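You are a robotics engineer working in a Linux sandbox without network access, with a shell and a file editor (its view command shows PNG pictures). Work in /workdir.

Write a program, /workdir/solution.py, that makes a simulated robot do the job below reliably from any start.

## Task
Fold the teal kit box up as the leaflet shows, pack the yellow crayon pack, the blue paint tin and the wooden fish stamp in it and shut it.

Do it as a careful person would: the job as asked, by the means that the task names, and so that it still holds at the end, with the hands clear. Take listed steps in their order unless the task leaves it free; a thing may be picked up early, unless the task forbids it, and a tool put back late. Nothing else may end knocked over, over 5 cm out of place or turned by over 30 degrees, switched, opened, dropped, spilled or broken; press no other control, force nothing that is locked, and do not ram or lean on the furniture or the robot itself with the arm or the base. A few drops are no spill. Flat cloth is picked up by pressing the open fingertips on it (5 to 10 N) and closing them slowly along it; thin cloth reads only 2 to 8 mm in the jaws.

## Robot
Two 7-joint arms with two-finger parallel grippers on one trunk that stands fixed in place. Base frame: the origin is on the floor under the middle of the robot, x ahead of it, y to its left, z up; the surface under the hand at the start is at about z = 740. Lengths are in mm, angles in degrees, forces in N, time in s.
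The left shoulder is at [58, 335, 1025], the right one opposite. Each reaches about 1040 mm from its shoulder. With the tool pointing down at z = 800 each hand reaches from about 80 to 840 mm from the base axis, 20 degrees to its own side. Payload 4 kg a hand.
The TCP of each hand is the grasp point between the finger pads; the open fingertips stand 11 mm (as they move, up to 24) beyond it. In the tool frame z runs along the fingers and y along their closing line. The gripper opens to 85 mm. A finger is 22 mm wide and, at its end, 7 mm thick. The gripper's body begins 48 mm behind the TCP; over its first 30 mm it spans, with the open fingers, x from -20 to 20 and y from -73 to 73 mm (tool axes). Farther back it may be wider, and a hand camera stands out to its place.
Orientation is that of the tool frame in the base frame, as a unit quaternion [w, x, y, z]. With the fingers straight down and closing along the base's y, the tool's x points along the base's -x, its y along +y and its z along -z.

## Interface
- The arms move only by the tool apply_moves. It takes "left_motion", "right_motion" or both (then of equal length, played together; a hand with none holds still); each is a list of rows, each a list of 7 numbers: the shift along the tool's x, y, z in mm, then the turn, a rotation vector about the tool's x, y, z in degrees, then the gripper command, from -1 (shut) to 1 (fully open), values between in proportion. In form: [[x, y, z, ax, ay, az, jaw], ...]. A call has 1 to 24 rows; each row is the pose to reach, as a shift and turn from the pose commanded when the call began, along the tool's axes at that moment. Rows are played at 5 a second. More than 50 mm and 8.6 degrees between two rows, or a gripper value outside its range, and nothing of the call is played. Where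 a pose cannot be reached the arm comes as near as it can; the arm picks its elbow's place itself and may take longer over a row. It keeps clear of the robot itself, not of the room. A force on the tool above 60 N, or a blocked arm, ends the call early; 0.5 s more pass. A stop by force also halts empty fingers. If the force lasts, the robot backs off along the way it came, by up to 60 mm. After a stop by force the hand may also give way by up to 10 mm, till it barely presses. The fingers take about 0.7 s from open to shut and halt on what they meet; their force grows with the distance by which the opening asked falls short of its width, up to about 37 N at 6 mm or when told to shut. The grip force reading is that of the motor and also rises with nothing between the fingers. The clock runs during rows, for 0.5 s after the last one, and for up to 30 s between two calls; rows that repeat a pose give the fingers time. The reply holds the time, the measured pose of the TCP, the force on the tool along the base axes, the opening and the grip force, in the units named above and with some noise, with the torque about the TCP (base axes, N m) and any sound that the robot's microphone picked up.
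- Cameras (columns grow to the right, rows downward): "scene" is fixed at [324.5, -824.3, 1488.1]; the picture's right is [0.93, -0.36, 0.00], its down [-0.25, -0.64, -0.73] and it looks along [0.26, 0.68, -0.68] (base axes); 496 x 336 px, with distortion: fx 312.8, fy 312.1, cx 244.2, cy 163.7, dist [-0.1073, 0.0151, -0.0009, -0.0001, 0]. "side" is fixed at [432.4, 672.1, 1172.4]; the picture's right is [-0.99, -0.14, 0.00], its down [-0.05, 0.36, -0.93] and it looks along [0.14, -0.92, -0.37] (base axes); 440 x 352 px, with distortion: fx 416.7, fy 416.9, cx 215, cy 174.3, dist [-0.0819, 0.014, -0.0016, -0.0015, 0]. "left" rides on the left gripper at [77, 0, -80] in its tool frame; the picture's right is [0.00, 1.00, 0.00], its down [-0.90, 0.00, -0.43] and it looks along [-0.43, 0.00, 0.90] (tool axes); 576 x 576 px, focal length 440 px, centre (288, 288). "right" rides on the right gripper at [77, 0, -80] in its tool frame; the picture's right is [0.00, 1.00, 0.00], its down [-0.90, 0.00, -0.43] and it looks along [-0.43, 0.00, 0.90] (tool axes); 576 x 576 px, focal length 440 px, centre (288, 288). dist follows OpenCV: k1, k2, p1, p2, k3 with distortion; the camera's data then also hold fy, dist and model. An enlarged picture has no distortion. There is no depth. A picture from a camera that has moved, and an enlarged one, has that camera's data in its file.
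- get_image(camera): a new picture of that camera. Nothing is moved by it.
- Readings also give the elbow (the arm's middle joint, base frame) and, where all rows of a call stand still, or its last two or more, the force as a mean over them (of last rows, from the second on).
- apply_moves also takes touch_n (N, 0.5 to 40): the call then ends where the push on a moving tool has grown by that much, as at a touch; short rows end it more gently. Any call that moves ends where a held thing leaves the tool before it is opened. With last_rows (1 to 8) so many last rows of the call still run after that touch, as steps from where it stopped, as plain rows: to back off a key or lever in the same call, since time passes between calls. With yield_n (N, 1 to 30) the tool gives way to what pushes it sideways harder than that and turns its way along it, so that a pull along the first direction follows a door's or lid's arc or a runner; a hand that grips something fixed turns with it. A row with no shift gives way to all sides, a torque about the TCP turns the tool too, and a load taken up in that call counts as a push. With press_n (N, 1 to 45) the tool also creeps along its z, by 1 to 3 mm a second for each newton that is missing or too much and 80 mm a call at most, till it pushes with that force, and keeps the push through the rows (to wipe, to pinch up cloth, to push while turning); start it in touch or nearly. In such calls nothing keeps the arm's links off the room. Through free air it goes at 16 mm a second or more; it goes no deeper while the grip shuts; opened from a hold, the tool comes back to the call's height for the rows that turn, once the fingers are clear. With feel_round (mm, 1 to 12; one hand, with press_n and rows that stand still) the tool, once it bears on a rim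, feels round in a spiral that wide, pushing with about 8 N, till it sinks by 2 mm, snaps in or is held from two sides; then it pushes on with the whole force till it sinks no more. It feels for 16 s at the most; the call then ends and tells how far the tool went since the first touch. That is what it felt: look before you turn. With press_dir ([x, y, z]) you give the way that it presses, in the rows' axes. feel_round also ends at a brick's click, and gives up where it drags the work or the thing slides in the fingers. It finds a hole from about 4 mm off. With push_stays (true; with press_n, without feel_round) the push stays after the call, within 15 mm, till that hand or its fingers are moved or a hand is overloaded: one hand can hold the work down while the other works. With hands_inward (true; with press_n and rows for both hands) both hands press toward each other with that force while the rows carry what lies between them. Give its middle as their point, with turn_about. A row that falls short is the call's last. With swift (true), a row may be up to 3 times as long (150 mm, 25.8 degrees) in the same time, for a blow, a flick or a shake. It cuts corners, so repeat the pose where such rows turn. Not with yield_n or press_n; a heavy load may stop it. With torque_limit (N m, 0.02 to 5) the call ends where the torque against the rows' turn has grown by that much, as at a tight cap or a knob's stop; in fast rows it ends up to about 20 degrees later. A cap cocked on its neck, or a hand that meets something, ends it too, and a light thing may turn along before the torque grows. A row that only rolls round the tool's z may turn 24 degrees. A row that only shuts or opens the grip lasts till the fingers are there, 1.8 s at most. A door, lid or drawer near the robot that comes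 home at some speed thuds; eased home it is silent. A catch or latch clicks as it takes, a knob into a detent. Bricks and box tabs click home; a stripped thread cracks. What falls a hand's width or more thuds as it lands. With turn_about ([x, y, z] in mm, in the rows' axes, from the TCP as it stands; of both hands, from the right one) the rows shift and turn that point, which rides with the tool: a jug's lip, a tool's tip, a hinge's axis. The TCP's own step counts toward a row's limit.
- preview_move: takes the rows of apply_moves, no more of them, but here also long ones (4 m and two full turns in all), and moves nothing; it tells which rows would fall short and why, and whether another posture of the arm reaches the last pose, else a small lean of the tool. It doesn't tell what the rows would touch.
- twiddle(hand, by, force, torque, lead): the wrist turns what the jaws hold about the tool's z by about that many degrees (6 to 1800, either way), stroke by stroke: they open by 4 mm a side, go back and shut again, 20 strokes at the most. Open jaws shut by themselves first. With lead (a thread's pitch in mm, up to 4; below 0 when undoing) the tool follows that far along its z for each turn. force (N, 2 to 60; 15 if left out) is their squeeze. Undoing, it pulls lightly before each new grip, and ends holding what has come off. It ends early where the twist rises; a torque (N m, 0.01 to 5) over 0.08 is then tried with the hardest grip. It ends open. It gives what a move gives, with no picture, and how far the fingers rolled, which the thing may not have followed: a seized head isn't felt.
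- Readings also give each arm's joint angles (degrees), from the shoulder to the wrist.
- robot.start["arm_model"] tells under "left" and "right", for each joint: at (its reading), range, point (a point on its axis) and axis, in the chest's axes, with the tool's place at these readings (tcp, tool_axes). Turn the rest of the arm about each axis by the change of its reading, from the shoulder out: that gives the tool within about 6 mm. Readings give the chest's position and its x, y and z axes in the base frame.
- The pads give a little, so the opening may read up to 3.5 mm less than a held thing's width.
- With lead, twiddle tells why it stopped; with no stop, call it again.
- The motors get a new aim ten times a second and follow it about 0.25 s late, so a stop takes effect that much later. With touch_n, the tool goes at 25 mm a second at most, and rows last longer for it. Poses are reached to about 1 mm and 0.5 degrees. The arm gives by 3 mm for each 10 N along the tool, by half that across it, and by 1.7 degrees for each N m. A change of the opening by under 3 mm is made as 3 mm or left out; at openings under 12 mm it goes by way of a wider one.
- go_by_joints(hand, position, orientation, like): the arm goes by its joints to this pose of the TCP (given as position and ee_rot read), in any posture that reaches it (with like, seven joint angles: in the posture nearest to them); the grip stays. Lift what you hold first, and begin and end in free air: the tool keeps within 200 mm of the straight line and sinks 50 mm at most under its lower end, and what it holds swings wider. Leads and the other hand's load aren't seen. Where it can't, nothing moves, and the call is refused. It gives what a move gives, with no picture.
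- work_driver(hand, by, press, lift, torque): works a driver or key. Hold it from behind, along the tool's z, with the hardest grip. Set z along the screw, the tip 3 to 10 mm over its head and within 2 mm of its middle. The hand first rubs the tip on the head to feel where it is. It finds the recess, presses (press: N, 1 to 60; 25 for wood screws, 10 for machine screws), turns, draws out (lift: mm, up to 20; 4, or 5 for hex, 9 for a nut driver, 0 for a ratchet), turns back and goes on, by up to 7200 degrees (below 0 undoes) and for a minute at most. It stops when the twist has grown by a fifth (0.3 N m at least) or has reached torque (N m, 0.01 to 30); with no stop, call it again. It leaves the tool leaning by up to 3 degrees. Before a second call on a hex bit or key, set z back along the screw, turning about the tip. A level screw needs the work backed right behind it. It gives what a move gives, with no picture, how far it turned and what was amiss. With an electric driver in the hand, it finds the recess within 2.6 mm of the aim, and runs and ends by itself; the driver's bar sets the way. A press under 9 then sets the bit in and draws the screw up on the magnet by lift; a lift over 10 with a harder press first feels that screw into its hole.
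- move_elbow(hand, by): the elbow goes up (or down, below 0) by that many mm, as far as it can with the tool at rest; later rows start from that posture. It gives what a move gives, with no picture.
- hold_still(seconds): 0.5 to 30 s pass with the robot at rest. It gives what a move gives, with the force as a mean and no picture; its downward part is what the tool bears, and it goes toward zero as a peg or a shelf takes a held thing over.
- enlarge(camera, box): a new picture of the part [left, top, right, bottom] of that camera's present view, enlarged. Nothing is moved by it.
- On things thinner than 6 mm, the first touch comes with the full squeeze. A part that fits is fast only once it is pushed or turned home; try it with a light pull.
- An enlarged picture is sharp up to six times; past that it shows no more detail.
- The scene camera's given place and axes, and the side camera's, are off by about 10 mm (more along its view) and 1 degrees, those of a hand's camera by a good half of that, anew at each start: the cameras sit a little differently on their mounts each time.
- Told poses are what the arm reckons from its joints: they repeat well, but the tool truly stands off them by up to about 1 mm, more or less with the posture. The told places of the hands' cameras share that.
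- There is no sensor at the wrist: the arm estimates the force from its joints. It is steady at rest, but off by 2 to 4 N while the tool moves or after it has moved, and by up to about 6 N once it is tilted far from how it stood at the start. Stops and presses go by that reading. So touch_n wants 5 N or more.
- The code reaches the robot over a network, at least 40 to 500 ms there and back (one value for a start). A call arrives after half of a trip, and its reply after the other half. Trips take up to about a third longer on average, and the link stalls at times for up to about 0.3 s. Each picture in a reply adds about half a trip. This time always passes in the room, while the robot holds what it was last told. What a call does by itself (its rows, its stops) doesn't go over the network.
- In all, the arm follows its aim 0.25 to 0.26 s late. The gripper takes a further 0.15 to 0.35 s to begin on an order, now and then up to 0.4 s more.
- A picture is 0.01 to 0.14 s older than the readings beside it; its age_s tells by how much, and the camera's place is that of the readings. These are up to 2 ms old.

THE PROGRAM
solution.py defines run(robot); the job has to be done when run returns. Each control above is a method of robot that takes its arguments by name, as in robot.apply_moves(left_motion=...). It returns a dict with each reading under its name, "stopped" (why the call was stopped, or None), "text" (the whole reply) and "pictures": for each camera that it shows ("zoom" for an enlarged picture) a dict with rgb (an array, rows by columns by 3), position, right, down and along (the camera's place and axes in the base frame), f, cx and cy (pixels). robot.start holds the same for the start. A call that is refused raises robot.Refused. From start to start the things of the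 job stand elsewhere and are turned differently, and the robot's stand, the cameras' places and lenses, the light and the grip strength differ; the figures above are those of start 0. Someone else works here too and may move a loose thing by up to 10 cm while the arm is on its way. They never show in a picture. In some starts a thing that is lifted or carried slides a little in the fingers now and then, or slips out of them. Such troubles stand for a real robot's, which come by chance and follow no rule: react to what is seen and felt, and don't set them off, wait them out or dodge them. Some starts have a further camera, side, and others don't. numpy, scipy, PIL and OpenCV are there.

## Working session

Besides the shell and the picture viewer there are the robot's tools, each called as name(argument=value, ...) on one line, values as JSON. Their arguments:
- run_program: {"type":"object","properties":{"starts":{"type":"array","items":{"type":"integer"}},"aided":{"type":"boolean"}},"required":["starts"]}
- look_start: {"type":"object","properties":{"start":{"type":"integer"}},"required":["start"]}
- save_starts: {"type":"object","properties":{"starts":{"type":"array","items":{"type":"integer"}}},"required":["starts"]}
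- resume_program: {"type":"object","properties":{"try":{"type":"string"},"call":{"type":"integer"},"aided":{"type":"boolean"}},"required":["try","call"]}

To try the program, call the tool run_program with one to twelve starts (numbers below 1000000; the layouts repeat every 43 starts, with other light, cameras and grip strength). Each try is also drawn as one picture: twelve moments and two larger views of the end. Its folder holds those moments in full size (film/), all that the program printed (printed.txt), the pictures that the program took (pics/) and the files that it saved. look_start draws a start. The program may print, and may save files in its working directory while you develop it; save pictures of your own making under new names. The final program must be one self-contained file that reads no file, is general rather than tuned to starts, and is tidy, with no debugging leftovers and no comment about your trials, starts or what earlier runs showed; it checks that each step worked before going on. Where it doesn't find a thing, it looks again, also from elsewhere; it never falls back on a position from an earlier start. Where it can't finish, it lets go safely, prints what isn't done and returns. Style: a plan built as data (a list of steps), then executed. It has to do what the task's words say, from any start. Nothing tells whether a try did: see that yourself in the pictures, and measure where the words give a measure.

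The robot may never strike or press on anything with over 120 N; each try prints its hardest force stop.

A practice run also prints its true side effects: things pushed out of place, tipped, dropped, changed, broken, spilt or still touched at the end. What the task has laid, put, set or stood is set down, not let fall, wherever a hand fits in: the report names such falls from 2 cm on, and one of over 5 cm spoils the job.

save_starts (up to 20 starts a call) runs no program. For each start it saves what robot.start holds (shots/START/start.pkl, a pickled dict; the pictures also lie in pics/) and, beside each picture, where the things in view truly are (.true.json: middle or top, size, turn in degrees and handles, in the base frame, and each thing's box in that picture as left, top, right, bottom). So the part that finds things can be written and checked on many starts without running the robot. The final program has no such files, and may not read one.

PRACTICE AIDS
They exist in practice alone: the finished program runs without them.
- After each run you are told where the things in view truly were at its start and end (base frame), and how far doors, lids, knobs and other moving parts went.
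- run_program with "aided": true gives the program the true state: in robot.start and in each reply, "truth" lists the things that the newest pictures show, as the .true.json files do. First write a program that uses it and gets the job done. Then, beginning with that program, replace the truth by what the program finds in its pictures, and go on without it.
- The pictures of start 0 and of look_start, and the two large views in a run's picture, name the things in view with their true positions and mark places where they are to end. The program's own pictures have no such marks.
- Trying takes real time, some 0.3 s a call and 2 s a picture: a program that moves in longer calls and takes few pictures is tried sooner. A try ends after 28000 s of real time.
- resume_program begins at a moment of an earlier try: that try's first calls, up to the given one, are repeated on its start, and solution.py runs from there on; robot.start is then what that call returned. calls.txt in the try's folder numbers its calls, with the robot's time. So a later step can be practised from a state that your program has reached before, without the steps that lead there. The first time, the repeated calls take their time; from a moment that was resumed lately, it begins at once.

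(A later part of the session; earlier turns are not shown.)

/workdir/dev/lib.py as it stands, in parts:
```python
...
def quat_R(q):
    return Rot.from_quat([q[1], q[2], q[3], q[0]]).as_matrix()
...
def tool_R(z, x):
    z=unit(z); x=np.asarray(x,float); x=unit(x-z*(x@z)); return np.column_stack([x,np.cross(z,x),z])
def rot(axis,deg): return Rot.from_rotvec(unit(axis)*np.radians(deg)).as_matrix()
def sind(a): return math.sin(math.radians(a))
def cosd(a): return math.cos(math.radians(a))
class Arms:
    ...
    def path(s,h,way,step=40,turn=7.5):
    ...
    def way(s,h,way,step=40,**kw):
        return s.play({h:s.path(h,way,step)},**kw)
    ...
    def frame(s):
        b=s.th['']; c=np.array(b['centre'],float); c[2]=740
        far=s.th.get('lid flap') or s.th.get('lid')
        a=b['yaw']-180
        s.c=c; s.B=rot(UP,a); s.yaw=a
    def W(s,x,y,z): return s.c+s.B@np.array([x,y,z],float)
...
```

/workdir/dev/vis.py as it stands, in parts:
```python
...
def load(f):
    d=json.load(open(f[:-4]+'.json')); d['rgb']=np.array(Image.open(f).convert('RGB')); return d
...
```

```bash
cd /workdir; cat dev/e1.py; cat dev/vis.py dev/mont.py dev/last.sh dev/top.py; cat shots/0/pics/000_scene.true.json | head -c 6000
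```

```text
def run(robot):
    A=Arms(robot); A.frame(); W=A.W; B=A.B
    A.go('right',A.p['right']-B[:,0]*40+UP*60)
    RR=B@tool_R([sind(25),0,-cosd(25)],[-1,0,0])
    loc=np.array([-11,0,23.8]); off=RR@loc
    T=lambda x,z: A.W(x,-20,z)-off
    A.way('right',[(T(-150,90),RR,-1),(T(-150,40),),(None,),(None,)]); f0=B.T@A.last['right_force']
    def rep(tag): print(tag,A.last['t'],A.th['right side']['now'],B.T@(A.last['right_position']+quat_R(A.last['right_ee_rot'])@loc-A.c),B.T@A.last['right_force']-f0,A.th['']['centre'])
    def at(a,r=40): return T(-91.5-r*cosd(a)-1.5*sind(a),1.5+r*sind(a)-1.5*cosd(a))
    def arc(a,b): return [(at(x),) for x in np.linspace(a,b,int(abs(b-a)/10)+2)]
    rep('free')
    for a,hold in ((90,0),(120,0),(120,20),(140,0),(160,0),(175,0)):
        A.frame()
        A.way('right',[(T(-150,40),)]+arc(60,a)+[(None,),(None,)],step=8); rep(a)
        if hold: A.last=robot.hold_still(seconds=hold); A.upd(); rep('held')
        A.way('right',arc(a,60)+[(T(-150,40),),(None,),(None,)],step=10); rep('  rel')
    A.last=robot.hold_still(seconds=20); A.upd(); rep('wait')
    A.pic('left')
import json,numpy as np,cv2
from PIL import Image
def load(f):
    d=json.load(open(f[:-4]+'.json')); d['rgb']=np.array(Image.open(f).convert('RGB')); return d
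def project(c,P):
    P=np.asarray(P,float)-c['position']
    z=P@np.array(c['along']); x=P@np.array(c['right'])/z; y=P@np.array(c['down'])/z
    if 'dist' in c:
        k1,k2,p1,p2,k3=c['dist']; r=x*x+y*y; g=1+k1*r+k2*r*r+k3*r**3
        x,y=x*g+2*p1*x*y+p2*(r+2*x*x),y*g+p1*(r+2*y*y)+2*p2*x*y
    return np.stack([c['cx']+c['f']*x,c['cy']+c.get('fy',c['f'])*y],-1)
import sys,glob
from PIL import Image, ImageDraw
# usage: mont.py out cols size files...
out,cols,size=sys.argv[1],int(sys.argv[2]),int(sys.argv[3]); fs=sys.argv[4:]
rot=False
if fs[0]=='-r': rot=True; fs=fs[1:]
ims=[Image.open(f).convert('RGB') for f in fs]
ims=[i.resize((size,int(size*i.height/i.width)),Image.LANCZOS) for i in ims]
if rot: ims=[i.rotate(180) for i in ims]
h=max(i.height for i in ims)
W=Image.new('RGB',(size*cols,h*((len(ims)+cols-1)//cols)))
for k,(i,f) in enumerate(zip(ims,fs)):
    ImageDraw.Draw(i).text((3,3),f.split('/')[-1],fill=(255,255,0))
    W.paste(i,(size*(k%cols),h*(k//cols)))
W.save(out)
#!/bin/bash
# montage of the pictures of the newest run: last.sh cols size [pattern]
R=$(ls -d runs/* | sort -t/ -k2 -n | tail -1); python3 dev/mont.py dev/m.png ${1:-3} ${2:-500} $(ls $R/pics/*${3}*.png | grep -v /000_)
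import sys,glob; sys.path.insert(0,'dev')
from vis import *
S=0.42
xs=np.arange(1100,250,-1/S); ys=np.arange(550,-850,-1/S)
P=np.stack(np.broadcast_arrays(xs[:,None],ys[None,:],741.),-1)
tiles=[]
for s in map(int,sys.argv[1:]):
    out=np.zeros(P.shape,np.uint8)
    for c in ('scene','left','right'):
        cam=load(f'shots/{s}/pics/000_{c}.png'); uv=project(cam,P).astype(np.float32)
        h,w=cam['rgb'].shape[:2]
        ok=(uv[...,0]>0)&(uv[...,0]<w)&(uv[...,1]>0)&(uv[...,1]<h)
        if c!='scene': ok&=~((uv[...,1]>385)&(abs(uv[...,0]-292)>145))
        im=cv2.remap(cam['rgb'],uv[...,0],uv[...,1],cv2.INTER_LINEAR)
        out[ok]=im[ok]
    for x in range(300,1100,100): cv2.line(out,(0,int((1100-x)*S)),(8,int((1100-x)*S)),(255,255,0)); cv2.putText(out,str(x),(10,int((1100-x)*S)+4),0,0.3,(255,255,0))
    cv2.line(out,(int(550*S),0),(int(550*S),20),(255,255,0))
    cv2.putText(out,str(s),(50,20),0,0.6,(255,0,0),2); tiles.append(out)
while len(tiles)%3: tiles.append(tiles[0]*0)
Image.fromarray(np.vstack([np.hstack(tiles[i:i+3]) for i in range(0,len(tiles),3)])).save('dev/m.png')
{"time_s": 0.0, "things": [{"name": "teal kit box", "centre": [666.0, -200.0, 741.0], "size": [183.0, 193.0, 3.0], "yaw": 168.0, "tilt": 0, "foot_top_z": [740.0, 743.0], "box": [239, 158, 307, 207]}, {"name": "yellow crayon pack", "centre": [717.0, 111.0, 757.0], "size": [95.0, 48.0, 18.0], "yaw": -96.0, "tilt": 0, "foot_top_z": [748.0, 766.0], "box": [240, 112, 258, 132]}, {"name": "teal kit box inside", "top": [666.0, -202.0, 743.0], "size": [156.0, 156.0], "yaw": 168.0}, {"name": "blue paint tin", "centre": [632.0, 120.0, 757.0], "size": [100.0, 52.0, 19.0], "yaw": -96.0, "tilt": 0, "foot_top_z": [748.0, 767.0], "box": [223, 115, 238, 135]}, {"name": "wooden fish stamp", "centre": [550.0,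 129.0, 758.0], "size": [60.0, 44.0, 20.0], "yaw": -96.0, "tilt": 0, "foot_top_z": [748.0, 768.0], "box": [200, 122, 214, 136]}, {"name": "teal kit box right back ear", "centre": [525.0, -296.0, 741.0], "handles": [[525.0, -319.0, 741.0]], "moves": "turns", "axis": [-0.98, 0.21, 0.0], "pivot": [531.0, -267.0, 741.0], "now": 0.0, "shut_open": [90.0, 0.0], "box": [232, 207, 252, 225]}, {"name": "teal kit box right side", "centre": [551.0, -176.0, 741.0], "moves": "turns", "axis": [0.21, 0.98, 0.0], "pivot": [577.0, -181.0, 741.0], "now": 0.0, "shut_open": [90.0, 0.0], "box": [223, 165, 249, 210]}, {"name": "teal kit box right lid wing", "centre": [510.0, -417.0, 741.0], "handles": [[492.0, -426.0, 741.0]], "moves": "turns", "axis": [0.21, 0.98, 0.0], "pivot": [531.0, -418.0, 741.0], "now": 0.0, "shut_open": [90.0, 0.0], "box": [241, 223, 268, 278]}, {"name": "teal kit box back wall", "centre": [641.0, -321.0, 741.0], "moves": "turns", "axis": [-0.98, 0.21, 0.0], "pivot": [646.0, -295.0, 741.0], "now": -0.0, "shut_open": [90.0, 0.0], "box": [249, 199, 313, 222]}, {"name": "goods board", "centre": [632.0, 120.0, 744.0], "size": [130.0, 250.0, 8.0], "yaw": -96.0, "tilt": 0, "foot_top_z": [740.0, 748.0], "box": [194, 113, 264, 144]}, {"name": "teal kit box right front ear", "centre": [576.0, -56.0, 741.0], "handles": [[585.0, -35.0, 741.0]], "moves": "turns", "axis": [0.98, -0.21, 0.0], "pivot": [570.0, -84.0, 741.0], "now": -0.0, "shut_open": [90.0, 0.0], "box": [223, 153, 238, 167]}, {"name": "teal kit box lid", "centre": [616.0, -436.0, 741.0], "moves": "turns", "axis": [-0.98, 0.21, 0.0], "pivot": [635.0, -347.0, 741.0], "now": 0.0, "shut_open": [90.0, 0.0], "box": [253, 213, 335, 280]}, {"name": "teal kit box front wall", "centre": [692.0, -80.0, 741.0], "moves": "turns",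 "axis": [0.98, -0.21, 0.0], "pivot": [686.0, -106.0, 741.0], "now": -0.0, "shut_open": [90.0, 0.0], "box": [236, 148, 290, 164]}, {"name": "teal kit box left back ear", "centre": [756.0, -345.0, 741.0], "handles": [[741.0, -365.0, 741.0]], "moves": "turns", "axis": [-0.98, 0.21, 0.0], "pivot": [763.0, -316.0, 741.0], "now": 0.0, "shut_open": [90.0, 0.0], "box": [308, 196, 327, 214]}, {"name": "teal kit box wall top", "centre": [698.0, -51.0, 741.0], "moves": "turns", "axis": [0.98, -0.21, 0.0], "pivot": [697.0, -54.0, 741.0], "now": -0.0, "shut_open": [90.0, 0.0], "box": [237, 147, 285, 153]}, {"name": "teal kit box left side", "centre": [782.0, -225.0, 741.0], "moves": "turns", "axis": [-0.21, -0.98, 0.0], "pivot": [756.0, -219.0, 741.0], "now": 0.0, "shut_open": [90.0, 0.0], "box": [290, 157, 323, 199]}]}
```

View /workdir/start0/pics/000_scene.png

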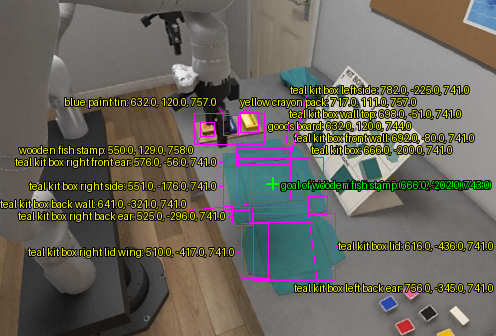

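```bash
cd /workdir; python3 - <<'E'
import pickle,json
d=pickle.load(open('shots/0/start.pkl','rb'))
print(d.keys())
print(json.dumps(d['arm_model'],default=lambda o:o.tolist()))
E
ls pics | head; ls runs/020_start11 runs/020_start11/pics; python3 dev/top.py 0 1 2 3 4 5
```

```text
dict_keys(['stopped', 'text', 't', 'left_position', 'left_ee_rot', 'left_force', 'left_wrist_torque', 'left_finger_gap', 'left_finger_force', 'left_joint angles', 'left_elbow', 'right_position', 'right_ee_rot', 'right_force', 'right_wrist_torque', 'right_finger_gap', 'right_finger_force', 'right_joint angles', 'right_elbow', 'chest position', 'chest axes', 'pictures', 'arm_model'])
{"left": {"at": [-27.45, 32.8, -68.52, 81.58, 30.36, 85.74, 139.96], "range": [[-175.0, 175.0], [-126.0, 126.0], [-175.0, 175.0], [2.0, 145.0], [-175.0, 175.0], [-117.0, 117.0], [-175.0, 175.0]], "point": [[60.0, 330.0, -128.4], [57.5, 334.8, 0.0], [155.7, 393.0, 176.8], [253.5, 441.1, 356.9], [409.6, 303.4, 344.9], [490.5, 235.5, 337.1], [490.5, 235.2, 169.7]], "axis": [[0.0, 0.0, -1.0], [-0.461, 0.8874, 0.0], [0.4807, 0.2497, 0.8406], [0.5253, 0.6856, -0.504], [0.765, -0.6399, -0.0732], [0.6416, 0.767, 0.0001], [0.0009, -0.0006, -1.0]], "slides": [false, false, false, false, false, false, false], "tcp": [490.7, 235.2, 27.6], "tool_axes": [[-1.0, -0.0023, -0.0009], [-0.0023, 1.0, -0.0006], [0.0009, -0.0006, -1.0]]}, "right": {"at": [-27.38, 25.84, -56.22, 86.75, 21.68, 78.99, 149.66], "range": [[-175.0, 175.0], [-126.0, 126.0], [-175.0, 175.0], [2.0, 145.0], [-175.0, 175.0], [-117.0, 117.0], [-175.0, 175.0]], "point": [[60.0, -330.0, -128.4], [57.5, -334.8, 0.0], [136.0, -382.6, 189.3], [214.8, -419.4, 381.0], [388.8, -310.8, 343.5], [478.5, -258.1, 323.3], [478.5, -258.0, 155.9]], "axis": [[0.0, 0.0, 1.0], [0.4599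, 0.888, 0.0], [-0.387, 0.2005, -0.9], [-0.4086, 0.8377, 0.3623], [-0.8472, -0.4958, 0.1908], [-0.5051, 0.8631, -0.0003], [-0.0004, 0.0002, 1.0]], "slides": [false, false, false, false, false, false, false], "tcp": [478.5, -258.0, 13.8], "tool_axes": [[-1.0, 0.0001, -0.0004], [0.0001, 1.0, -0.0002], [0.0004, -0.0002, -1.0]]}}
runs/020_start11:
calls.txt
film
film.png
pics
printed.txt
solution.py
state.pkl

runs/020_start11/pics:
129_left.json
129_left.png
```

View /workdir/dev/m.png

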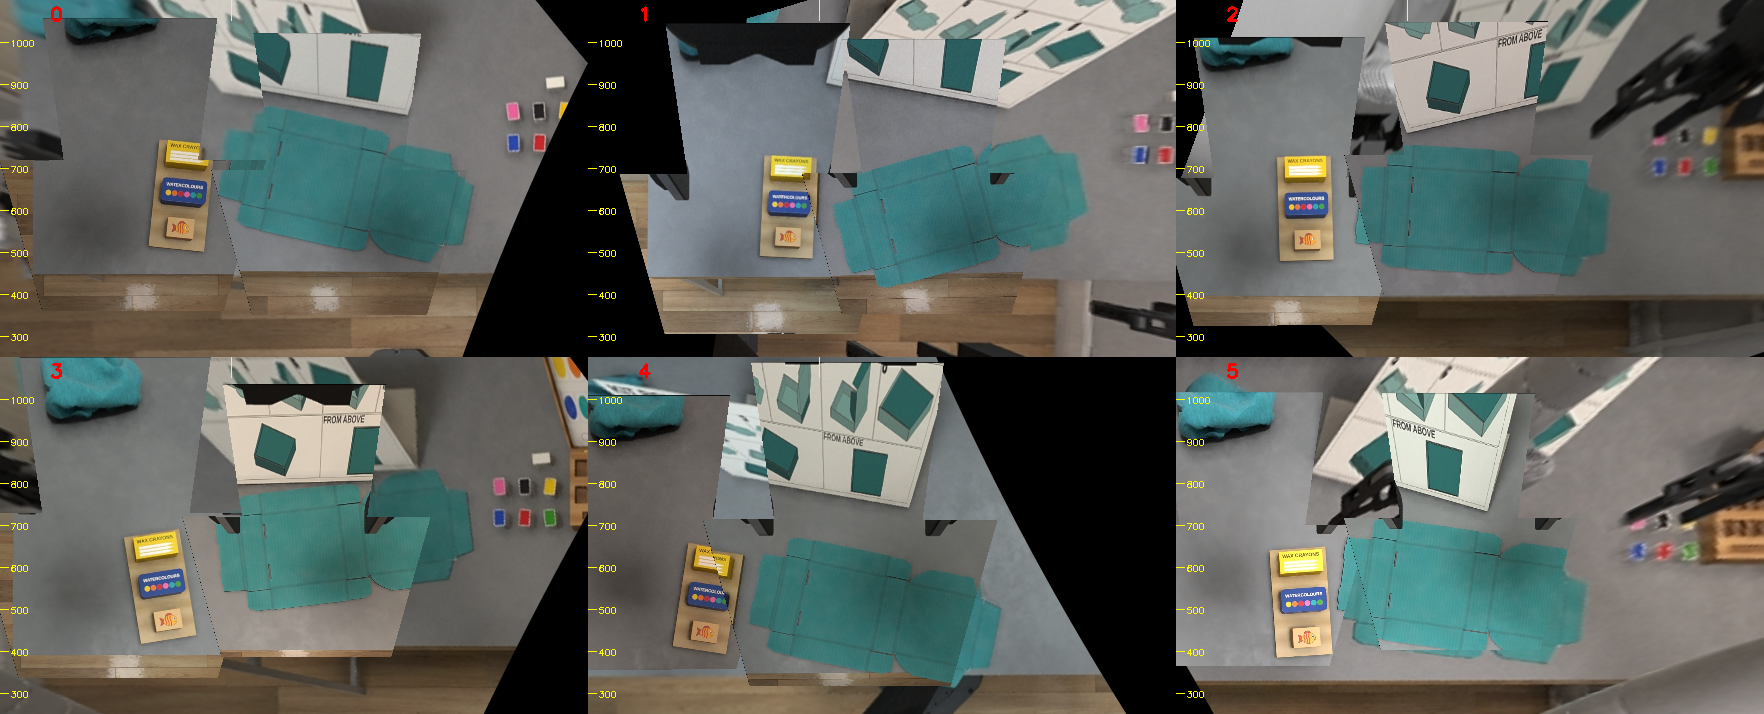

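```bash
cd /workdir; cat runs/020_start11/printed.txt | cut -c1-400 | tail -30; tail -5 runs/020_start11/calls.txt | cut -c1-200; cat dev/summ.py; python3 dev/summ.py | cut -c1-200
```

```text
NOT RESTORED
free 168.3 64.6 [-150.6  -20.1   39.5] [0. 0. 0.] [619.0, -97.0, 741.0]
90 171.5 88.8 [-93.4 -20.5  41. ] [-0.8 -1.   0.9] [619.0, -97.0, 741.0]
  rel 174.5 64.6 [-150.1  -20.3   39.8] [ 1.3 -0.9 -1.1] [619.0, -97.0, 741.0]
120 178.3 118.7 [-73.3 -20.2  36.9] [-2.2 -0.1  1.4] [619.0, -97.0, 741.0]
  rel 181.8 65.9 [-150.2  -20.2   40. ] [ 0.6 -1.   0.9] [619.0, -97.0, 741.0]
120 185.6 117.9 [-73.7 -20.   37.1] [-2.2  1.9  0.9] [619.0, -97.0, 741.0]
held 206.4 117.9 [-73.6 -20.   37.1] [-2.2  1.8  1. ] [619.0, -97.0, 741.0]
  rel 210.0 67.5 [-150.2  -20.4   40. ] [ 0.9  0.3 -1.7] [619.0, -97.0, 741.0]
140 214.2 136.1 [-63.4 -19.9  29.8] [-6.2 -1.9  3.1] [619.0, -97.0, 741.0]
  rel 218.2 73.9 [-150.8  -20.4   39.9] [1.4 0.2 0.6] [619.0, -97.0, 741.0]
160 222.8 147.9 [-57.8 -20.1  23.5] [-12.9  -3.6  14.8] [619.0, -97.0, 741.0]
  rel 227.2 81.4 [-149.7  -19.8   39.4] [ 1.7 -2.1  0.2] [619.0, -97.0, 741.0]
175 232.0 158.5 [-55.  -20.3  17.8] [-13.2  -5.1  25.7] [619.0, -97.0, 741.0]
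  rel 236.6 87.8 [-150.   -20.3   40. ] [-0.3 -1.  -1.3] [619.0, -97.0, 741.0]
wait 257.4 87.8 [-149.9  -20.4   40. ] [-0.4 -1.  -1.4] [619.0, -97.0, 741.0]
92 227.2 s apply_moves
93 232.0 s apply_moves
94 236.6 s apply_moves
95 257.4 s hold_still
96 257.7 s get_image
import json,pickle,glob,os
names=set()
for s in range(43):
    if not os.path.exists(f'shots/{s}'): continue
    th={}
    for f in glob.glob(f'shots/{s}/pics/*.true.json'):
        for t in json.load(open(f))['things']: th[t['name']]=t
    st=pickle.load(open(f'shots/{s}/start.pkl','rb'))
    b=th['teal kit box']; g=th.get('blue paint tin',{})
    print(s,b['centre'][:2],b['yaw'],'| tin',g.get('centre'),g.get('yaw'),'|', len(st['pictures']), [round(v) for v in st['left_position']],[round(v) for v in st['right_position']])
    new=set(th)-names
    if s>0:
        for n in new: print('    ',th[n])
    names|=set(th)
print(names)
0 [666.0, -200.0] 168.0 | tin [632.0, 120.0, 757.0] -96.0 | 4 [491, 236, 1052] [478, -258, 1039]
1 [589.0, -253.0] -166.0 | tin [621.0, 70.0, 757.0] -93.0 | 4 [438, 140, 1078] [479, -256, 1028]
     {'name': 'teal kit box inner wall', 'centre': [545.0, -76.0, 741.0], 'handles': [[540.0, -59.0, 741.0]], 'moves': 'turns', 'axis': [0.97, 0.24, 0.0], 'pivot': [551.0, -102.0, 741.0], 'now': -0.0,
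     {'name': 'teal kit box left front ear', 'centre': [674.0, -106.0, 741.0], 'handles': [[658.0, -86.0, 741.0]], 'moves': 'turns', 'axis': [0.97, 0.24, 0.0], 'pivot': [681.0, -134.0, 741.0], 'now': 
2 [601.0, -99.0] 176.0 | tin [610.0, 240.0, 757.0] -88.0 | 4 [454, 299, 1045] [524, -145, 1027]
3 [655.0, -176.0] -173.0 | tin [559.0, 177.0, 757.0] -81.0 | 4 [471, 271, 1090] [513, -179, 1027]
4 [514.0, -53.0] 168.0 | tin [522.0, 261.0, 757.0] -99.0 | 4 [483, 400, 1028] [454, -75, 1095]
5 [561.0, -47.0] 172.0 | tin [520.0, 258.0, 757.0] -86.0 | 4 [492, 388, 1028] [528, -126, 1005]
     {'name': 'teal kit box left lid wing', 'centre': [634.0, -305.0, 741.0], 'handles': [[649.0, -319.0, 741.0]], 'moves': 'turns', 'axis': [-0.14, -0.99, 0.0], 'pivot': [614.0, -298.0, 741.0], 'now'
6 [652.0, -202.0] 162.0 | tin [608.0, 120.0, 757.0] -74.0 | 4 [517, 167, 1012] [414, -201, 1075]
7 [625.0, -147.0] 177.0 | tin [621.0, 161.0, 757.0] -91.0 | 4 [477, 260, 995] [509, -191, 1020]
8 [614.0, -76.0] 172.0 | tin [575.0, 258.0, 757.0] -66.0 | 4 [470, 272, 1003] [454, -72, 1070]
9 [503.0, -133.0] 176.0 | tin [518.0, 175.0, 757.0] -93.0 | 4 [483, 250, 1035] [514, -177, 995]
10 [631.0, -148.0] 174.0 | tin [620.0, 172.0, 757.0] -97.0 | 4 [501, 212, 1018] [515, -174, 1026]
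11 [579.0, -87.0] -179.0 | tin [585.0, 213.0, 757.0] -84.0 | 4 [487, 240, 1063] [440, -133, 1051]
12 [511.0, -103.0] 177.0 | tin [504.0, 230.0, 757.0] -92.0 | 4 [472, 270, 1086] [429, -165, 1067]
13 [559.0, -250.0] -167.0 | tin [540.0, 65.0, 757.0] -73.0 | 4 [443, 126, 1087] [482, -252, 1021]
14 [548.0, -165.0] 174.0 | tin [561.0, 165.0, 757.0] -94.0 | 4 [404, 219, 1100] [500, -214, 1044]
15 [583.0, -42.0] -174.0 | tin [682.0, 273.0, 757.0] -76.0 | 4 [403, 220, 1101] [444, -114, 1038]
16 [613.0, -187.0] -171.0 | tin [527.0, 183.0, 757.0] -98.0 | 4 [496, 221, 1053] [418, -191, 1094]
17 [530.0, -95.0] -168.0 | tin [526.0, 225.0, 757.0] -86.0 | 4 [464, 284, 1024] [448, -103, 1065]
18 [636.0, -200.0] -179.0 | tin [578.0, 103.0, 757.0] -79.0 | 4 [429, 166, 1078] [483, -248, 1015]
19 [487.0, -127.0] 180.0 | tin [538.0, 173.0, 757.0] -88.0 | 4 [497, 218, 1037] [494, -227, 1053]
20 [644.0, -91.0] -180.0 | tin [644.0, 226.0, 757.0] -90.0 | 4 [499, 216, 1045] [515, -174, 1030]
21 [617.0, -91.0] 175.0 | tin [608.0, 242.0, 757.0] -89.0 | 4 [490, 390, 1015] [532, -113, 1001]
22 [602.0, -109.0] 148.0 | tin [596.0, 217.0, 757.0] -82.0 | 4 [466, 281, 1037] [437, -144, 1050]
     {'name': 'teal kit box lid flap', 'centre': [412.0, -408.0, 741.0], 'handles': [[404.0, -421.0, 741.0]], 'moves': 'turns', 'axis': [-0.85, 0.53, 0.0], 'pivot': [424.0, -390.0, 741.0], 'now': 0.0,
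23 [552.0, -100.0] 173.0 | tin [534.0, 201.0, 757.0] -93.0 | 4 [468, 276, 1037] [423, -180, 1098]
24 [643.0, -196.0] -165.0 | tin [634.0, 124.0, 757.0] -88.0 | 4 [494, 225, 1019] [488, -241, 1044]
25 [529.0, -185.0] 168.0 | tin [571.0, 178.0, 757.0] -86.0 | 4 [438, 138, 1050] [487, -240, 1016]
26 [570.0, -91.0] -176.0 | tin [536.0, 208.0, 757.0] -98.0 | 4 [516, 356, 1033] [446, -113, 1086]
27 [536.0, -148.0] 164.0 | tin [527.0, 196.0, 757.0] -120.0 | 4 [414, 200, 1098] [513, -178, 1004]
28 [536.0, -150.0] -175.0 | tin [628.0, 191.0, 757.0] -91.0 | 4 [481, 252, 1036] [441, -128, 1090]
29 [551.0, -184.0] -179.0 | tin [546.0, 112.0, 757.0] -77.0 | 4 [445, 115, 1042] [502, -209, 1018]
30 [555.0, -52.0] 171.0 | tin [555.0, 258.0, 757.0] -90.0 | 4 [466, 410, 1102] [453, -80, 1079]
31 [583.0, -92.0] -168.0 | tin [567.0, 223.0, 757.0] -85.0 | 4 [465, 281, 1062] [434, -151, 1080]
32 [584.0, -42.0] 178.0 | tin [509.0, 257.0, 757.0] -91.0 | 4 [441, 316, 1045] [373, -47, 1097]
33 [521.0, -269.0] 161.0 | tin [532.0, 64.0, 757.0] -91.0 | 4 [448, 102, 1090] [450, -305, 1067]
34 [560.0, -131.0] 176.0 | tin [556.0, 179.0, 757.0] -85.0 | 4 [525, 274, 1033] [528, -126, 1011]
35 [572.0, -186.0] -179.0 | tin [626.0, 129.0, 757.0] -89.0 | 4 [483, 247, 1071] [490, -234, 1038]
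36 [588.0, -91.0] -179.0 | tin [693.0, 239.0, 757.0] -88.0 | 4 [481, 254, 1063] [447, -109, 1053]
37 [645.0, -107.0] 174.0 | tin [677.0, 270.0, 757.0] -83.0 | 4 [476, 263, 1077] [444, -119, 1078]
38 [492.0, -101.0] -164.0 | tin [514.0, 231.0, 757.0] -98.0 | 4 [507, 415, 1056] [374, -42, 1045]
39 [630.0, -89.0] 172.0 | tin [606.0, 223.0, 757.0] -77.0 | 4 [499, 215, 1001] [431, -160, 1089]
40 [524.0, -39.0] -175.0 | tin [562.0, 267.0, 757.0] -89.0 | 4 [486, 358, 1058] [372, -53, 1036]
41 [566.0, -88.0] -179.0 | tin [561.0, 221.0, 757.0] -85.0 | 4 [457, 294, 1058] [513, -178, 1041]
42 [536.0, -144.0] -173.0 | tin [581.0, 184.0, 757.0] -87.0 | 4 [406, 215, 1089] [501, -211, 1040]
{'blue paint tin', 'teal kit box', 'teal kit box left back ear', 'teal kit box inside', 'teal kit box right lid wing', 'teal kit box left front ear', 'teal kit box lid', 'teal kit box inner wall', 'te
```

View /workdir/runs/020_start11/film.png

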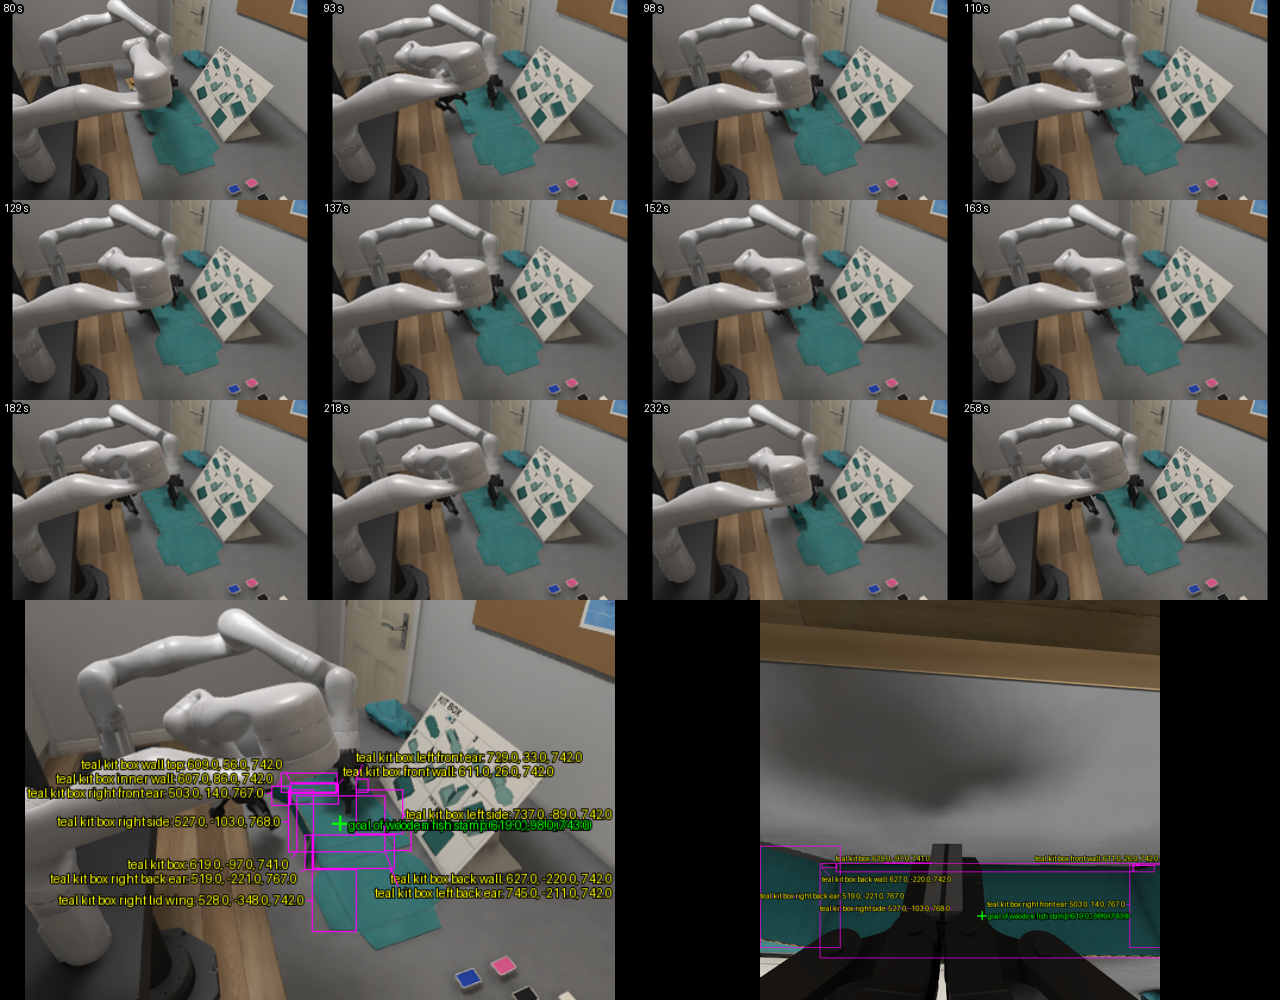

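```bash
cd /workdir; cat > dev/kin.py <<'E'
import pickle,numpy as np
from lib import *
from scipy.optimize import least_squares
class Kin:
    def __init__(s,st,h):
        m=st['arm_model'][h]; s.q0=np.array(m['at']); s.rng=np.array(m['range']); s.pt=np.array(m['point']); s.ax=np.array(m['axis']); s.ax/=np.linalg.norm(s.ax,axis=1)[:,None]
        s.tcp=np.array(m['tcp']); s.R0=np.array(m['tool_axes']).T; s.c=np.array(st['chest position'])
        s.K=[np.array([[0,-a[2],a[1]],[a[2],0,-a[0]],[-a[1],a[0],0]]) for a in s.ax]
    def fk(s,q):
        R=np.eye(3); t=np.zeros(3); P=[];A=[]
        for i,a in enumerate(np.radians(q-s.q0)):
            P.append(R@s.pt[i]+t+s.c); A.append(R@s.ax[i])
            r=np.eye(3)+np.sin(a)*s.K[i]+(1-np.cos(a))*s.K[i]@s.K[i]
            t=t+R@(s.pt[i]-r@s.pt[i]); R=R@r
        return R@s.tcp+t+s.c,R@s.R0,np.array(P),np.array(A)
    def ik(s,p,R,q,it=60):
        q=q.copy()
        for k in range(it):
            p1,R1,P,A=s.fk(q)
            e=np.r_[p-p1,Rot.from_matrix(R@R1.T).as_rotvec()*300]
            if np.abs(e).max()<0.3 and k>3: break
            J=np.vstack([np.cross(A,p1-P).T,A.T*300])
            mid=s.rng.mean(1); half=np.ptp(s.rng,axis=1)/2; u=(q-mid)/half
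            w=1/(1+20*u**12)
            Jw=J*w; d=w*(Jw.T@np.linalg.solve(Jw@Jw.T+25*np.eye(6),e))
            g=-0.05*u**9
            d+=g-np.linalg.pinv(J)@(J@g)
            d=np.degrees(d); d*=min(1,10/np.abs(d).max())
            q=np.clip(q+d,s.rng[:,0],s.rng[:,1])
        p1,R1,P,A=s.fk(q)
        return q,np.linalg.norm(np.r_[p-p1,Rot.from_matrix(R@R1.T).as_rotvec()*300])
    def reach(s,p,R,q=None,n=8):
        q=s.q0 if q is None else q
        p0,R0,_,_=s.fk(q); rv=Rot.from_matrix(R0.T@R).as_rotvec()
        for i in range(1,n+1): q,e=s.ik(p0+(p-p0)*i/n,R0@Rot.from_rotvec(rv*i/n).as_matrix(),q,15 if i<n else 60)
        return q,e
st0=pickle.load(open('/workdir/shots/0/start.pkl','rb'))
K={h:Kin(st0,h) for h in ('left','right')}
E
cat > dev/k1.py <<'E'
from kin import *
import sys
# tilt: wrist direction; report max x reachable
for h in ('left','right'):
  for name,z in (('vert',(0,0,-1)),('w+Y25',(0,-sind(25),-cosd(25))),('w-Y25',(0,sind(25),-cosd(25))),('w+X25',(-sind(25),0,-cosd(25))),('w-X25',(sind(25),0,-cosd(25))),('w+Y60',(0,-sind(60),-cosd(60))),('w-Y60',(0,sind(60),-cosd(60)))):
    row=[]
    for y in (200,100,0,-100,-200,-300,-400,-500):
        ok=[]
        q=None
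        for x in range(400,900,25):
            q,e=K[h].reach(np.array([x,y,770.]),tool_R(z,(-1,0,0)),q,8 if q is None else 1)
            if e<1: ok.append(x)
        row.append(f'{y}:{min(ok)}-{max(ok)}' if ok else f'{y}:none')
    print(h,name,*row)
E
cd dev; time python3 k1.py
```

```text
left vert 200:400-775 100:400-750 0:400-700 -100:400-650 -200:400-550 -300:400-425 -400:none -500:none
left w+Y25 200:400-775 100:400-775 0:400-750 -100:400-725 -200:400-675 -300:400-600 -400:400-475 -500:none
left w-Y25 200:400-725 100:400-700 0:400-625 -100:400-525 -200:none -300:none -400:none -500:none
left w+X25 200:400-650 100:400-625 0:400-575 -100:400-525 -200:400-425 -300:none -400:none -500:none
left w-X25 200:400-875 100:400-875 0:400-825 -100:400-775 -200:400-700 -300:400-550 -400:none -500:none
left w+Y60 200:400-725 100:400-750 0:400-775 -100:400-750 -200:400-725 -300:400-675 -400:400-600 -500:400-500
left w-Y60 200:400-650 100:400-575 0:400-425 -100:none -200:none -300:none -400:none -500:none
right vert 200:400-550 100:400-650 0:400-700 -100:400-750 -200:400-775 -300:400-775 -400:400-775 -500:400-725
right w+Y25 200:none 100:400-525 0:400-625 -100:400-700 -200:400-725 -300:400-775 -400:400-775 -500:400-775
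right w-Y25 200:400-675 100:400-725 0:400-750 -100:400-775 -200:400-775 -300:400-775 -400:400-725 -500:400-650
right w+X25 200:400-425 100:400-525 0:400-575 -100:400-625 -200:400-650 -300:400-650 -400:400-650 -500:400-600
right w-X25 200:400-700 100:400-775 0:400-825 -100:400-875 -200:400-875 -300:450-875 -400:425-875 -500:400-875
right w+Y60 200:none 100:none 0:400-425 -100:400-575 -200:400-650 -300:400-725 -400:400-750 -500:400-775
right w-Y60 200:400-725 100:400-750 0:400-775 -100:400-750 -200:400-725 -300:400-700 -400:400-625 -500:400-475
real	0m18.421s
user	0m18.445s
sys	0m0.080s
```

```bash
cd /workdir; cat > dev/st.py <<'E'
from lib import *
X,Y,Z=np.eye(3)
SHORT={'right side':'nS','left side':'fS','right front ear':'nFE','left front ear':'fFE','right back ear':'nBE','left back ear':'fBE','front wall':'h0','wall top':'h1','inner wall':'h2','back wall':'BW','lid':'LID','right lid wing':'nW','left lid wing':'fW','lid flap':'FL'}
def lean(wy=0,wx=0,x=(-1,0,0)):
    """tool frame in box axes; wrist leans toward +Y by wy and toward +X by wx"""
    return rot(X,-wy)@rot(Y,wx)@tool_R((0,0,-1),x)
class Job(Arms):
    def T(s,p,R,loc): return (s.W(*p)-s.B@R@np.asarray(loc,float), s.B@R)
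    def F(s,h): return s.B.T@s.last[h+'_force']
    def tip(s,h,loc=(0,0,23.8)): return s.B.T@(s.last[h+'_position']+quat_R(s.last[h+'_ee_rot'])@np.asarray(loc,float)-s.c)
    def ang(s): return ' '.join(f"{SHORT[k]}={v['now']:.0f}" for k,v in s.th.items() if k in SHORT and abs(v.get('now',0))>1.5)
    def say(s,tag,*hs,loc=(0,0,23.8)):
        b=s.th['']; d=s.B.T@(np.array(b['centre'])-s.c)
        print(f"[{s.n}] {tag}",s.ang(),f"box{d.round()} {(b['yaw']-s.yaw)%360-180:.0f} t{b['tilt']}",*[f"{h[0]}:{s.tip(h,loc)} F{s.F(h)}" for h in hs])
    n=0
    def play(s,paths,**kw):
        s.n+=math.ceil(max(len(v) for v in paths.values())/24); return super().play(paths,**kw)
    def pic(s,c): s.n+=1; return super().pic(c)
    def both(s,step=40,**ways):
        kw={k:ways.pop(k) for k in list(ways) if k not in('left','right')}
        return s.play({h:s.path(h,w,step) for h,w in ways.items()},**kw)
    def hold(s,h,x,y,R,force=35,z0=3,high=90):
        loc=(0,0,23.8); low=min((R@np.array([a,b,c]))[2] for a in(-11,11) for b,c in((-7,22.5),(7,22.5),(0,23.8)))-(R@loc)[2]
        z=z0-low
        s.way(h,[(*s.T((x,y,high),R,loc),-1),s.T((x,y,z+6),R,loc)])
        f0=s.F(h)[2]
        s.way(h,[s.T((x,y,z-10),R,loc),(None,),(None,)],step=5)
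        for k in range(3):
            f=s.F(h)[2]-f0
            if abs(f-force)<3: break
            s.way(h,[(s.p[h]-Z*np.clip((force-f)/2.2,-10,10),),(None,),(None,)],step=4)
        s.say('hold',h); print('   cmd err',s.B.T@(s.last[h+'_position']-s.p[h]))
    def lift(s,h,dz=90):
        up=s.last[h+'_position'][2]-s.p[h][2]
        s.way(h,[(s.p[h]+Z*(up+5),)],step=8); s.way(h,[(s.p[h]+Z*dz,)])
def edge(H,o,L,a,side=-1.5):
    return np.asarray(H,float)+L*(cosd(a)*o+sind(a)*Z)+side*(cosd(a)*Z-sind(a)*o)
def arc_pt(H,o,L,a,d=12):
    if a<=90:
        p=edge(H,o,L,a)-d*Z; p[2]=max(p[2],1.5); return p
    return edge(H,o,L-d,a)
E
cat > dev/e2.py <<'E'
import sys; sys.path.insert(0,'/workdir/dev')
from st import *
def side(A,sg,over=9,pre=5):
    o=X*sg; H=np.array([91.5*sg,-15,1.5]); L=53.5; R=lean(); loc=(11*sg,0,23.8); h='right'
    A.frame()
    A.hold('left',-15*sg,5,lean(40),35)
    T=lambda p:A.T(p,R,loc)
    e=edge(H,o,L,0)
    A.way(h,[(*T(e+o*6+Z*90),-1),T(e+o*6+Z*8)]); A.way(h,[T(e+o*6-Z*1.5),(None,),(None,)],step=4); A.say('down',h,loc=loc)
    p0=A.p['left'].copy()
    A.both(step=3,right=[T(e-Z*1.5),T(e-o*over-Z*1.5),(None,),(None,)],left=[(None,),(None,),(p0+A.B@o*pre,)]); A.say('push',h,'left',loc=loc)
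    for a0,a1 in((0,12),(12,24),(24,45)):
        A.way(h,[T(edge(H,o,L-over,a)) for a in np.linspace(a0,a1,5)[1:]]+[(None,),(None,)]); A.say(a1,h,loc=loc)
    A.both(step=4,right=[T(edge(H,o,L+10,45)),T(e+o*10+Z*45)],left=[(p0,)]); A.say('off')
def run(robot):
    A=Job(robot)
    A.pic('scene'); A.frame()
    side(A,1)
E
cp dev/e2.py solution.py
```

```text
(no output)
```

run_program(starts=[11], aided=true)

```text
start 11: the program ran to its end; ended at 26 s after 12 calls; force stops 0; side effects: kitbox is still touched; picture: runs/021_start11/film.png
truly, at the start (base frame, mm): teal kit box middle [579.0, -87.0, 741.0], turned -179.0 degrees; yellow crayon pack middle [670.0, 222.0, 757.0], turned -84.0 degrees; teal kit box inside top [579.0, -88.0, 743.0], turned -179.0 degrees; blue paint tin middle [585.0, 213.0, 757.0], turned -84.0 degrees; wooden fish stamp middle [503.0, 204.0, 758.0], turned -84.0 degrees; teal kit box right side middle [461.0, -88.0, 741.0], turned to 0.0 degrees (shut 90.0, open 0.0); teal kit box right back ear middle [463.0, -211.0, 741.0], turned to 0.0 degrees (shut 90.0, open 0.0); goods board middle [585.0, 213.0, 744.0], turned -84.0 degrees; teal kit box back wall middle [581.0, -210.0, 741.0], turned to -0.0 degrees (shut 90.0, open 0.0); teal kit box right front ear middle [460.0, 35.0, 741.0], turned to -0.0 degrees (shut 90.0, open 0.0); teal kit box inner wall middle [577.0, 96.0, 741.0], turned to -0.0 degrees (shut 90.0, open 0.0); teal kit box right lid wing middle [474.0, -333.0, 741.0], turned to 0.0 degrees (shut 90.0, open 0.0); teal kit box wall top middle [577.0, 67.0, 741.0], turned to -0.0 degrees (shut 90.0, open 0.0); teal kit box front wall middle [578.0, 37.0, 741.0], turned to -0.0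 degrees (shut 90.0, open 0.0); teal kit box lid middle [582.0, -328.0, 741.0], turned to 0.0 degrees (shut 90.0, open 0.0); teal kit box left side middle [697.0, -85.0, 741.0], turned to 0.0 degrees (shut 90.0, open 0.0)
truly, at the end (base frame, mm): teal kit box middle [580.0, -88.0, 741.0], turned -180.0 degrees; yellow crayon pack middle [670.0, 222.0, 757.0], turned -84.0 degrees; teal kit box inside top [580.0, -90.0, 743.0], turned -180.0 degrees; blue paint tin middle [585.0, 213.0, 757.0], turned -84.0 degrees; wooden fish stamp middle [503.0, 204.0, 758.0], turned -84.0 degrees; teal kit box left side middle [697.0, -87.0, 750.0], turned to 18.1 degrees (shut 90.0, open 0.0); teal kit box front wall middle [579.0, 35.0, 741.0], turned to 0.0 degrees (shut 90.0, open 0.0); teal kit box right side middle [461.0, -89.0, 741.0], turned to 0.1 degrees (shut 90.0, open 0.0); teal kit box left back ear middle [697.0, -209.0, 750.0], turned to 0.0 degrees (shut 90.0, open 0.0); teal kit box wall top middle [578.0, 65.0, 742.0], turned to -0.0 degrees (shut 90.0, open 0.0); teal kit box back wall middle [581.0, -211.0, 741.0], turned to 0.1 degrees (shut 90.0, open 0.0); teal kit box right front ear middle [461.0, 34.0, 742.0], turned to 0.0 degrees (shut 90.0, open 0.0); teal kit box leaflet middle [890.0, -172.0, 873.0], turned -93.0 degrees; teal kit box left front ear middle [695.0, 36.0, 750.0], turned to -0.0 degrees (shut 90.0, open 0.0); teal kit box inner wall middle [578.0, 95.0, 742.0], turned to -0.0 degrees (shut 90.0, open 0.0); teal kit box right back ear middle [463.0, -211.0, 742.0], turned to 0.1 degrees (shut 90.0, open 0.0)
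truly, parts that move: teal kit box right side turns from 90 (shut) to 0 (open) degrees: 0 at the start, 0 to 0.1 on the way, 0.1 at the end; teal kit box right back ear turns from 90 (shut) to 0 (open) degrees: 0 at the start, 0 to 0.1 on the way, 0.1 at the end; teal kit box back wall turns from 90 (shut) to 0 (open) degrees: -0 at the start, -0 to 0.1 on the way, 0.1 at the end; teal kit box right front ear turns from 90 (shut) to 0 (open) degrees: -0 at the start, -0 to -0 on the way, 0 at the end; teal kit box inner wall turns from 90 (shut) to 0 (open) degrees: -0 at the start, -0 to -0 on the way, -0 at the end; teal kit box right lid wing turns from 90 (shut) to 0 (open) degrees: 0 at the start, 0 to 0 on the way, 0 at the end; teal kit box wall top turns from 90 (shut) to 0 (open) degrees: -0 at the start, -0 to -0 on the way, -0 at the end; teal kit box front wall turns from 90 (shut) to 0 (open) degrees: -0 at the start, -0 to -0 on the way, 0 at the end
[5] hold  box[0. 0. 1.] 0 t0 l:[-14.3   3.8   5.4] F[-8.   9.6 34.8]
   cmd err [ 0.6 -0.9 21.3]
[7] down  box[ 1. -0.  1.] 0 t0 r:[151.7 -15.6   0.1] F[ 2.1 -0.3  1.7]
[8] push fS=2 box[ 1. -0.  1.] 0 t0 r:[144.5 -15.9   1.8] F[16.6  2.8 -1.5] l:[-25.    3.3   5.1] F[-13.5  10.5  36.6]
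[9] 12 fS=12 box[ 1. -1.  1.] 0 t0 r:[143.7 -16.3  11. ] F[14.9  2.8 -3.7]
[10] 24 fS=23 box[ 1. -1.  1.] -1 t0 r:[140.4 -16.5  20.9] F[13.1  0.8 -2.2]
[11] 45 fS=44 box[ 1. -1.  1.] -1 t0 r:[130.9 -16.6  36.7] F[12.3  1.4  0.8]
[12] off fS=18 box[ 1. -1.  1.] -1 t0
```

```bash
cd /workdir; cat >> dev/st.py <<'E'
def crease(A,H,o,L,hold,R,loc,top,h='right',g='left',Rh=None,over=9,pre=5,force=35,first=45,verbose=False,back=60):
    H=np.array(H,float)
    A.frame()
    A.hold(g,*hold,lean(40) if Rh is None else Rh,force)
    T=lambda p:A.T(p,R,loc)
    e=edge(H,o,L,0)
    A.way(h,[(*T(e+o*6+Z*90),-1),T(e+o*6+Z*8)]); A.way(h,[T(e+o*6-Z*1.5),(None,),(None,)],step=4)
    p0=A.p[g].copy()
    A.both(step=3,**{h:[T(e-Z*1.5),T(e-o*over-Z*1.5),(None,),(None,)],g:[(None,),(None,),(p0+A.B@o*pre,)]}); A.say('push',h,loc=loc)
    A.way(h,[T(edge(H,o,L-over,a)) for a in np.linspace(0,first,13)[1:]]+[(None,),(None,)]); A.say('lifted',h,loc=loc)
    A.both(step=4,**{h:[T(edge(H,o,L+8,first)),T(e+o*6+Z*30),T(e+o*6+Z*2)],g:[(p0,)]}); A.say('off')
    A.way(h,[T(arc_pt(H,o,L,a)) for a in np.linspace(15,top,20)]+[(None,),(None,)]); A.say('top',h,loc=loc)
    A.way(h,[T(arc_pt(H,o,L,a)) for a in np.linspace(top,back,10)]+[T(arc_pt(H,o,L,back)+o*10+Z*60)]); A.say('rel')
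    A.lift(g)
def sides(A):
    crease(A,(91.5,-15,1.5),X,53.5,(-15,5),lean(),(11,0,23.8),178)
    crease(A,(-91.5,-15,1.5),-X,53.5,(25,5),lean(),(-11,0,23.8),178)
def ear(A,sx,sy,top=140,r=40,z=8,h='right'):
    """vertical closed fingers round the ear's hinge"""
    R=lean(); Hh=np.array([91.5*sx,93.2*sy,0])
    def at(e):
        d=np.array([-sx*sind(e),sy*cosd(e),0]); n=np.array([sx*cosd(e),sy*sind(e),0])
        return A.T(Hh+d*r+n*(1.5+11*abs(n[0])+7.5*abs(n[1]))+Z*z,R,(0,0,23.8))
    a=at(-55)
    A.way(h,[(a[0]+Z*85,a[1],-1),a])
    for e0,e1 in((-55,20),(20,90),(90,top)):
        A.way(h,[at(e) for e in np.linspace(e0,e1,9)[1:]]+[(None,)]); A.say(f'ear {e1}',h)
    A.way(h,[at(e) for e in np.linspace(top,50,8)[1:]]+[(at(50)[0]+Z*85,)]); A.say('ear rel')
def ears(A):
    A.frame(); A.hold('left',15,20,lean(45),30)
    ear(A,1,-1); ear(A,-1,-1)
E
cat > dev/e2.py <<'E'
import sys; sys.path.insert(0,'/workdir/dev')
from st import *
def run(robot):
    A=Job(robot)
    A.pic('scene'); A.frame()
    sides(A)
    A.pic('scene'); print('N',A.n)
    ears(A)
E
cp dev/e2.py solution.py
```

```text
(no output)
```

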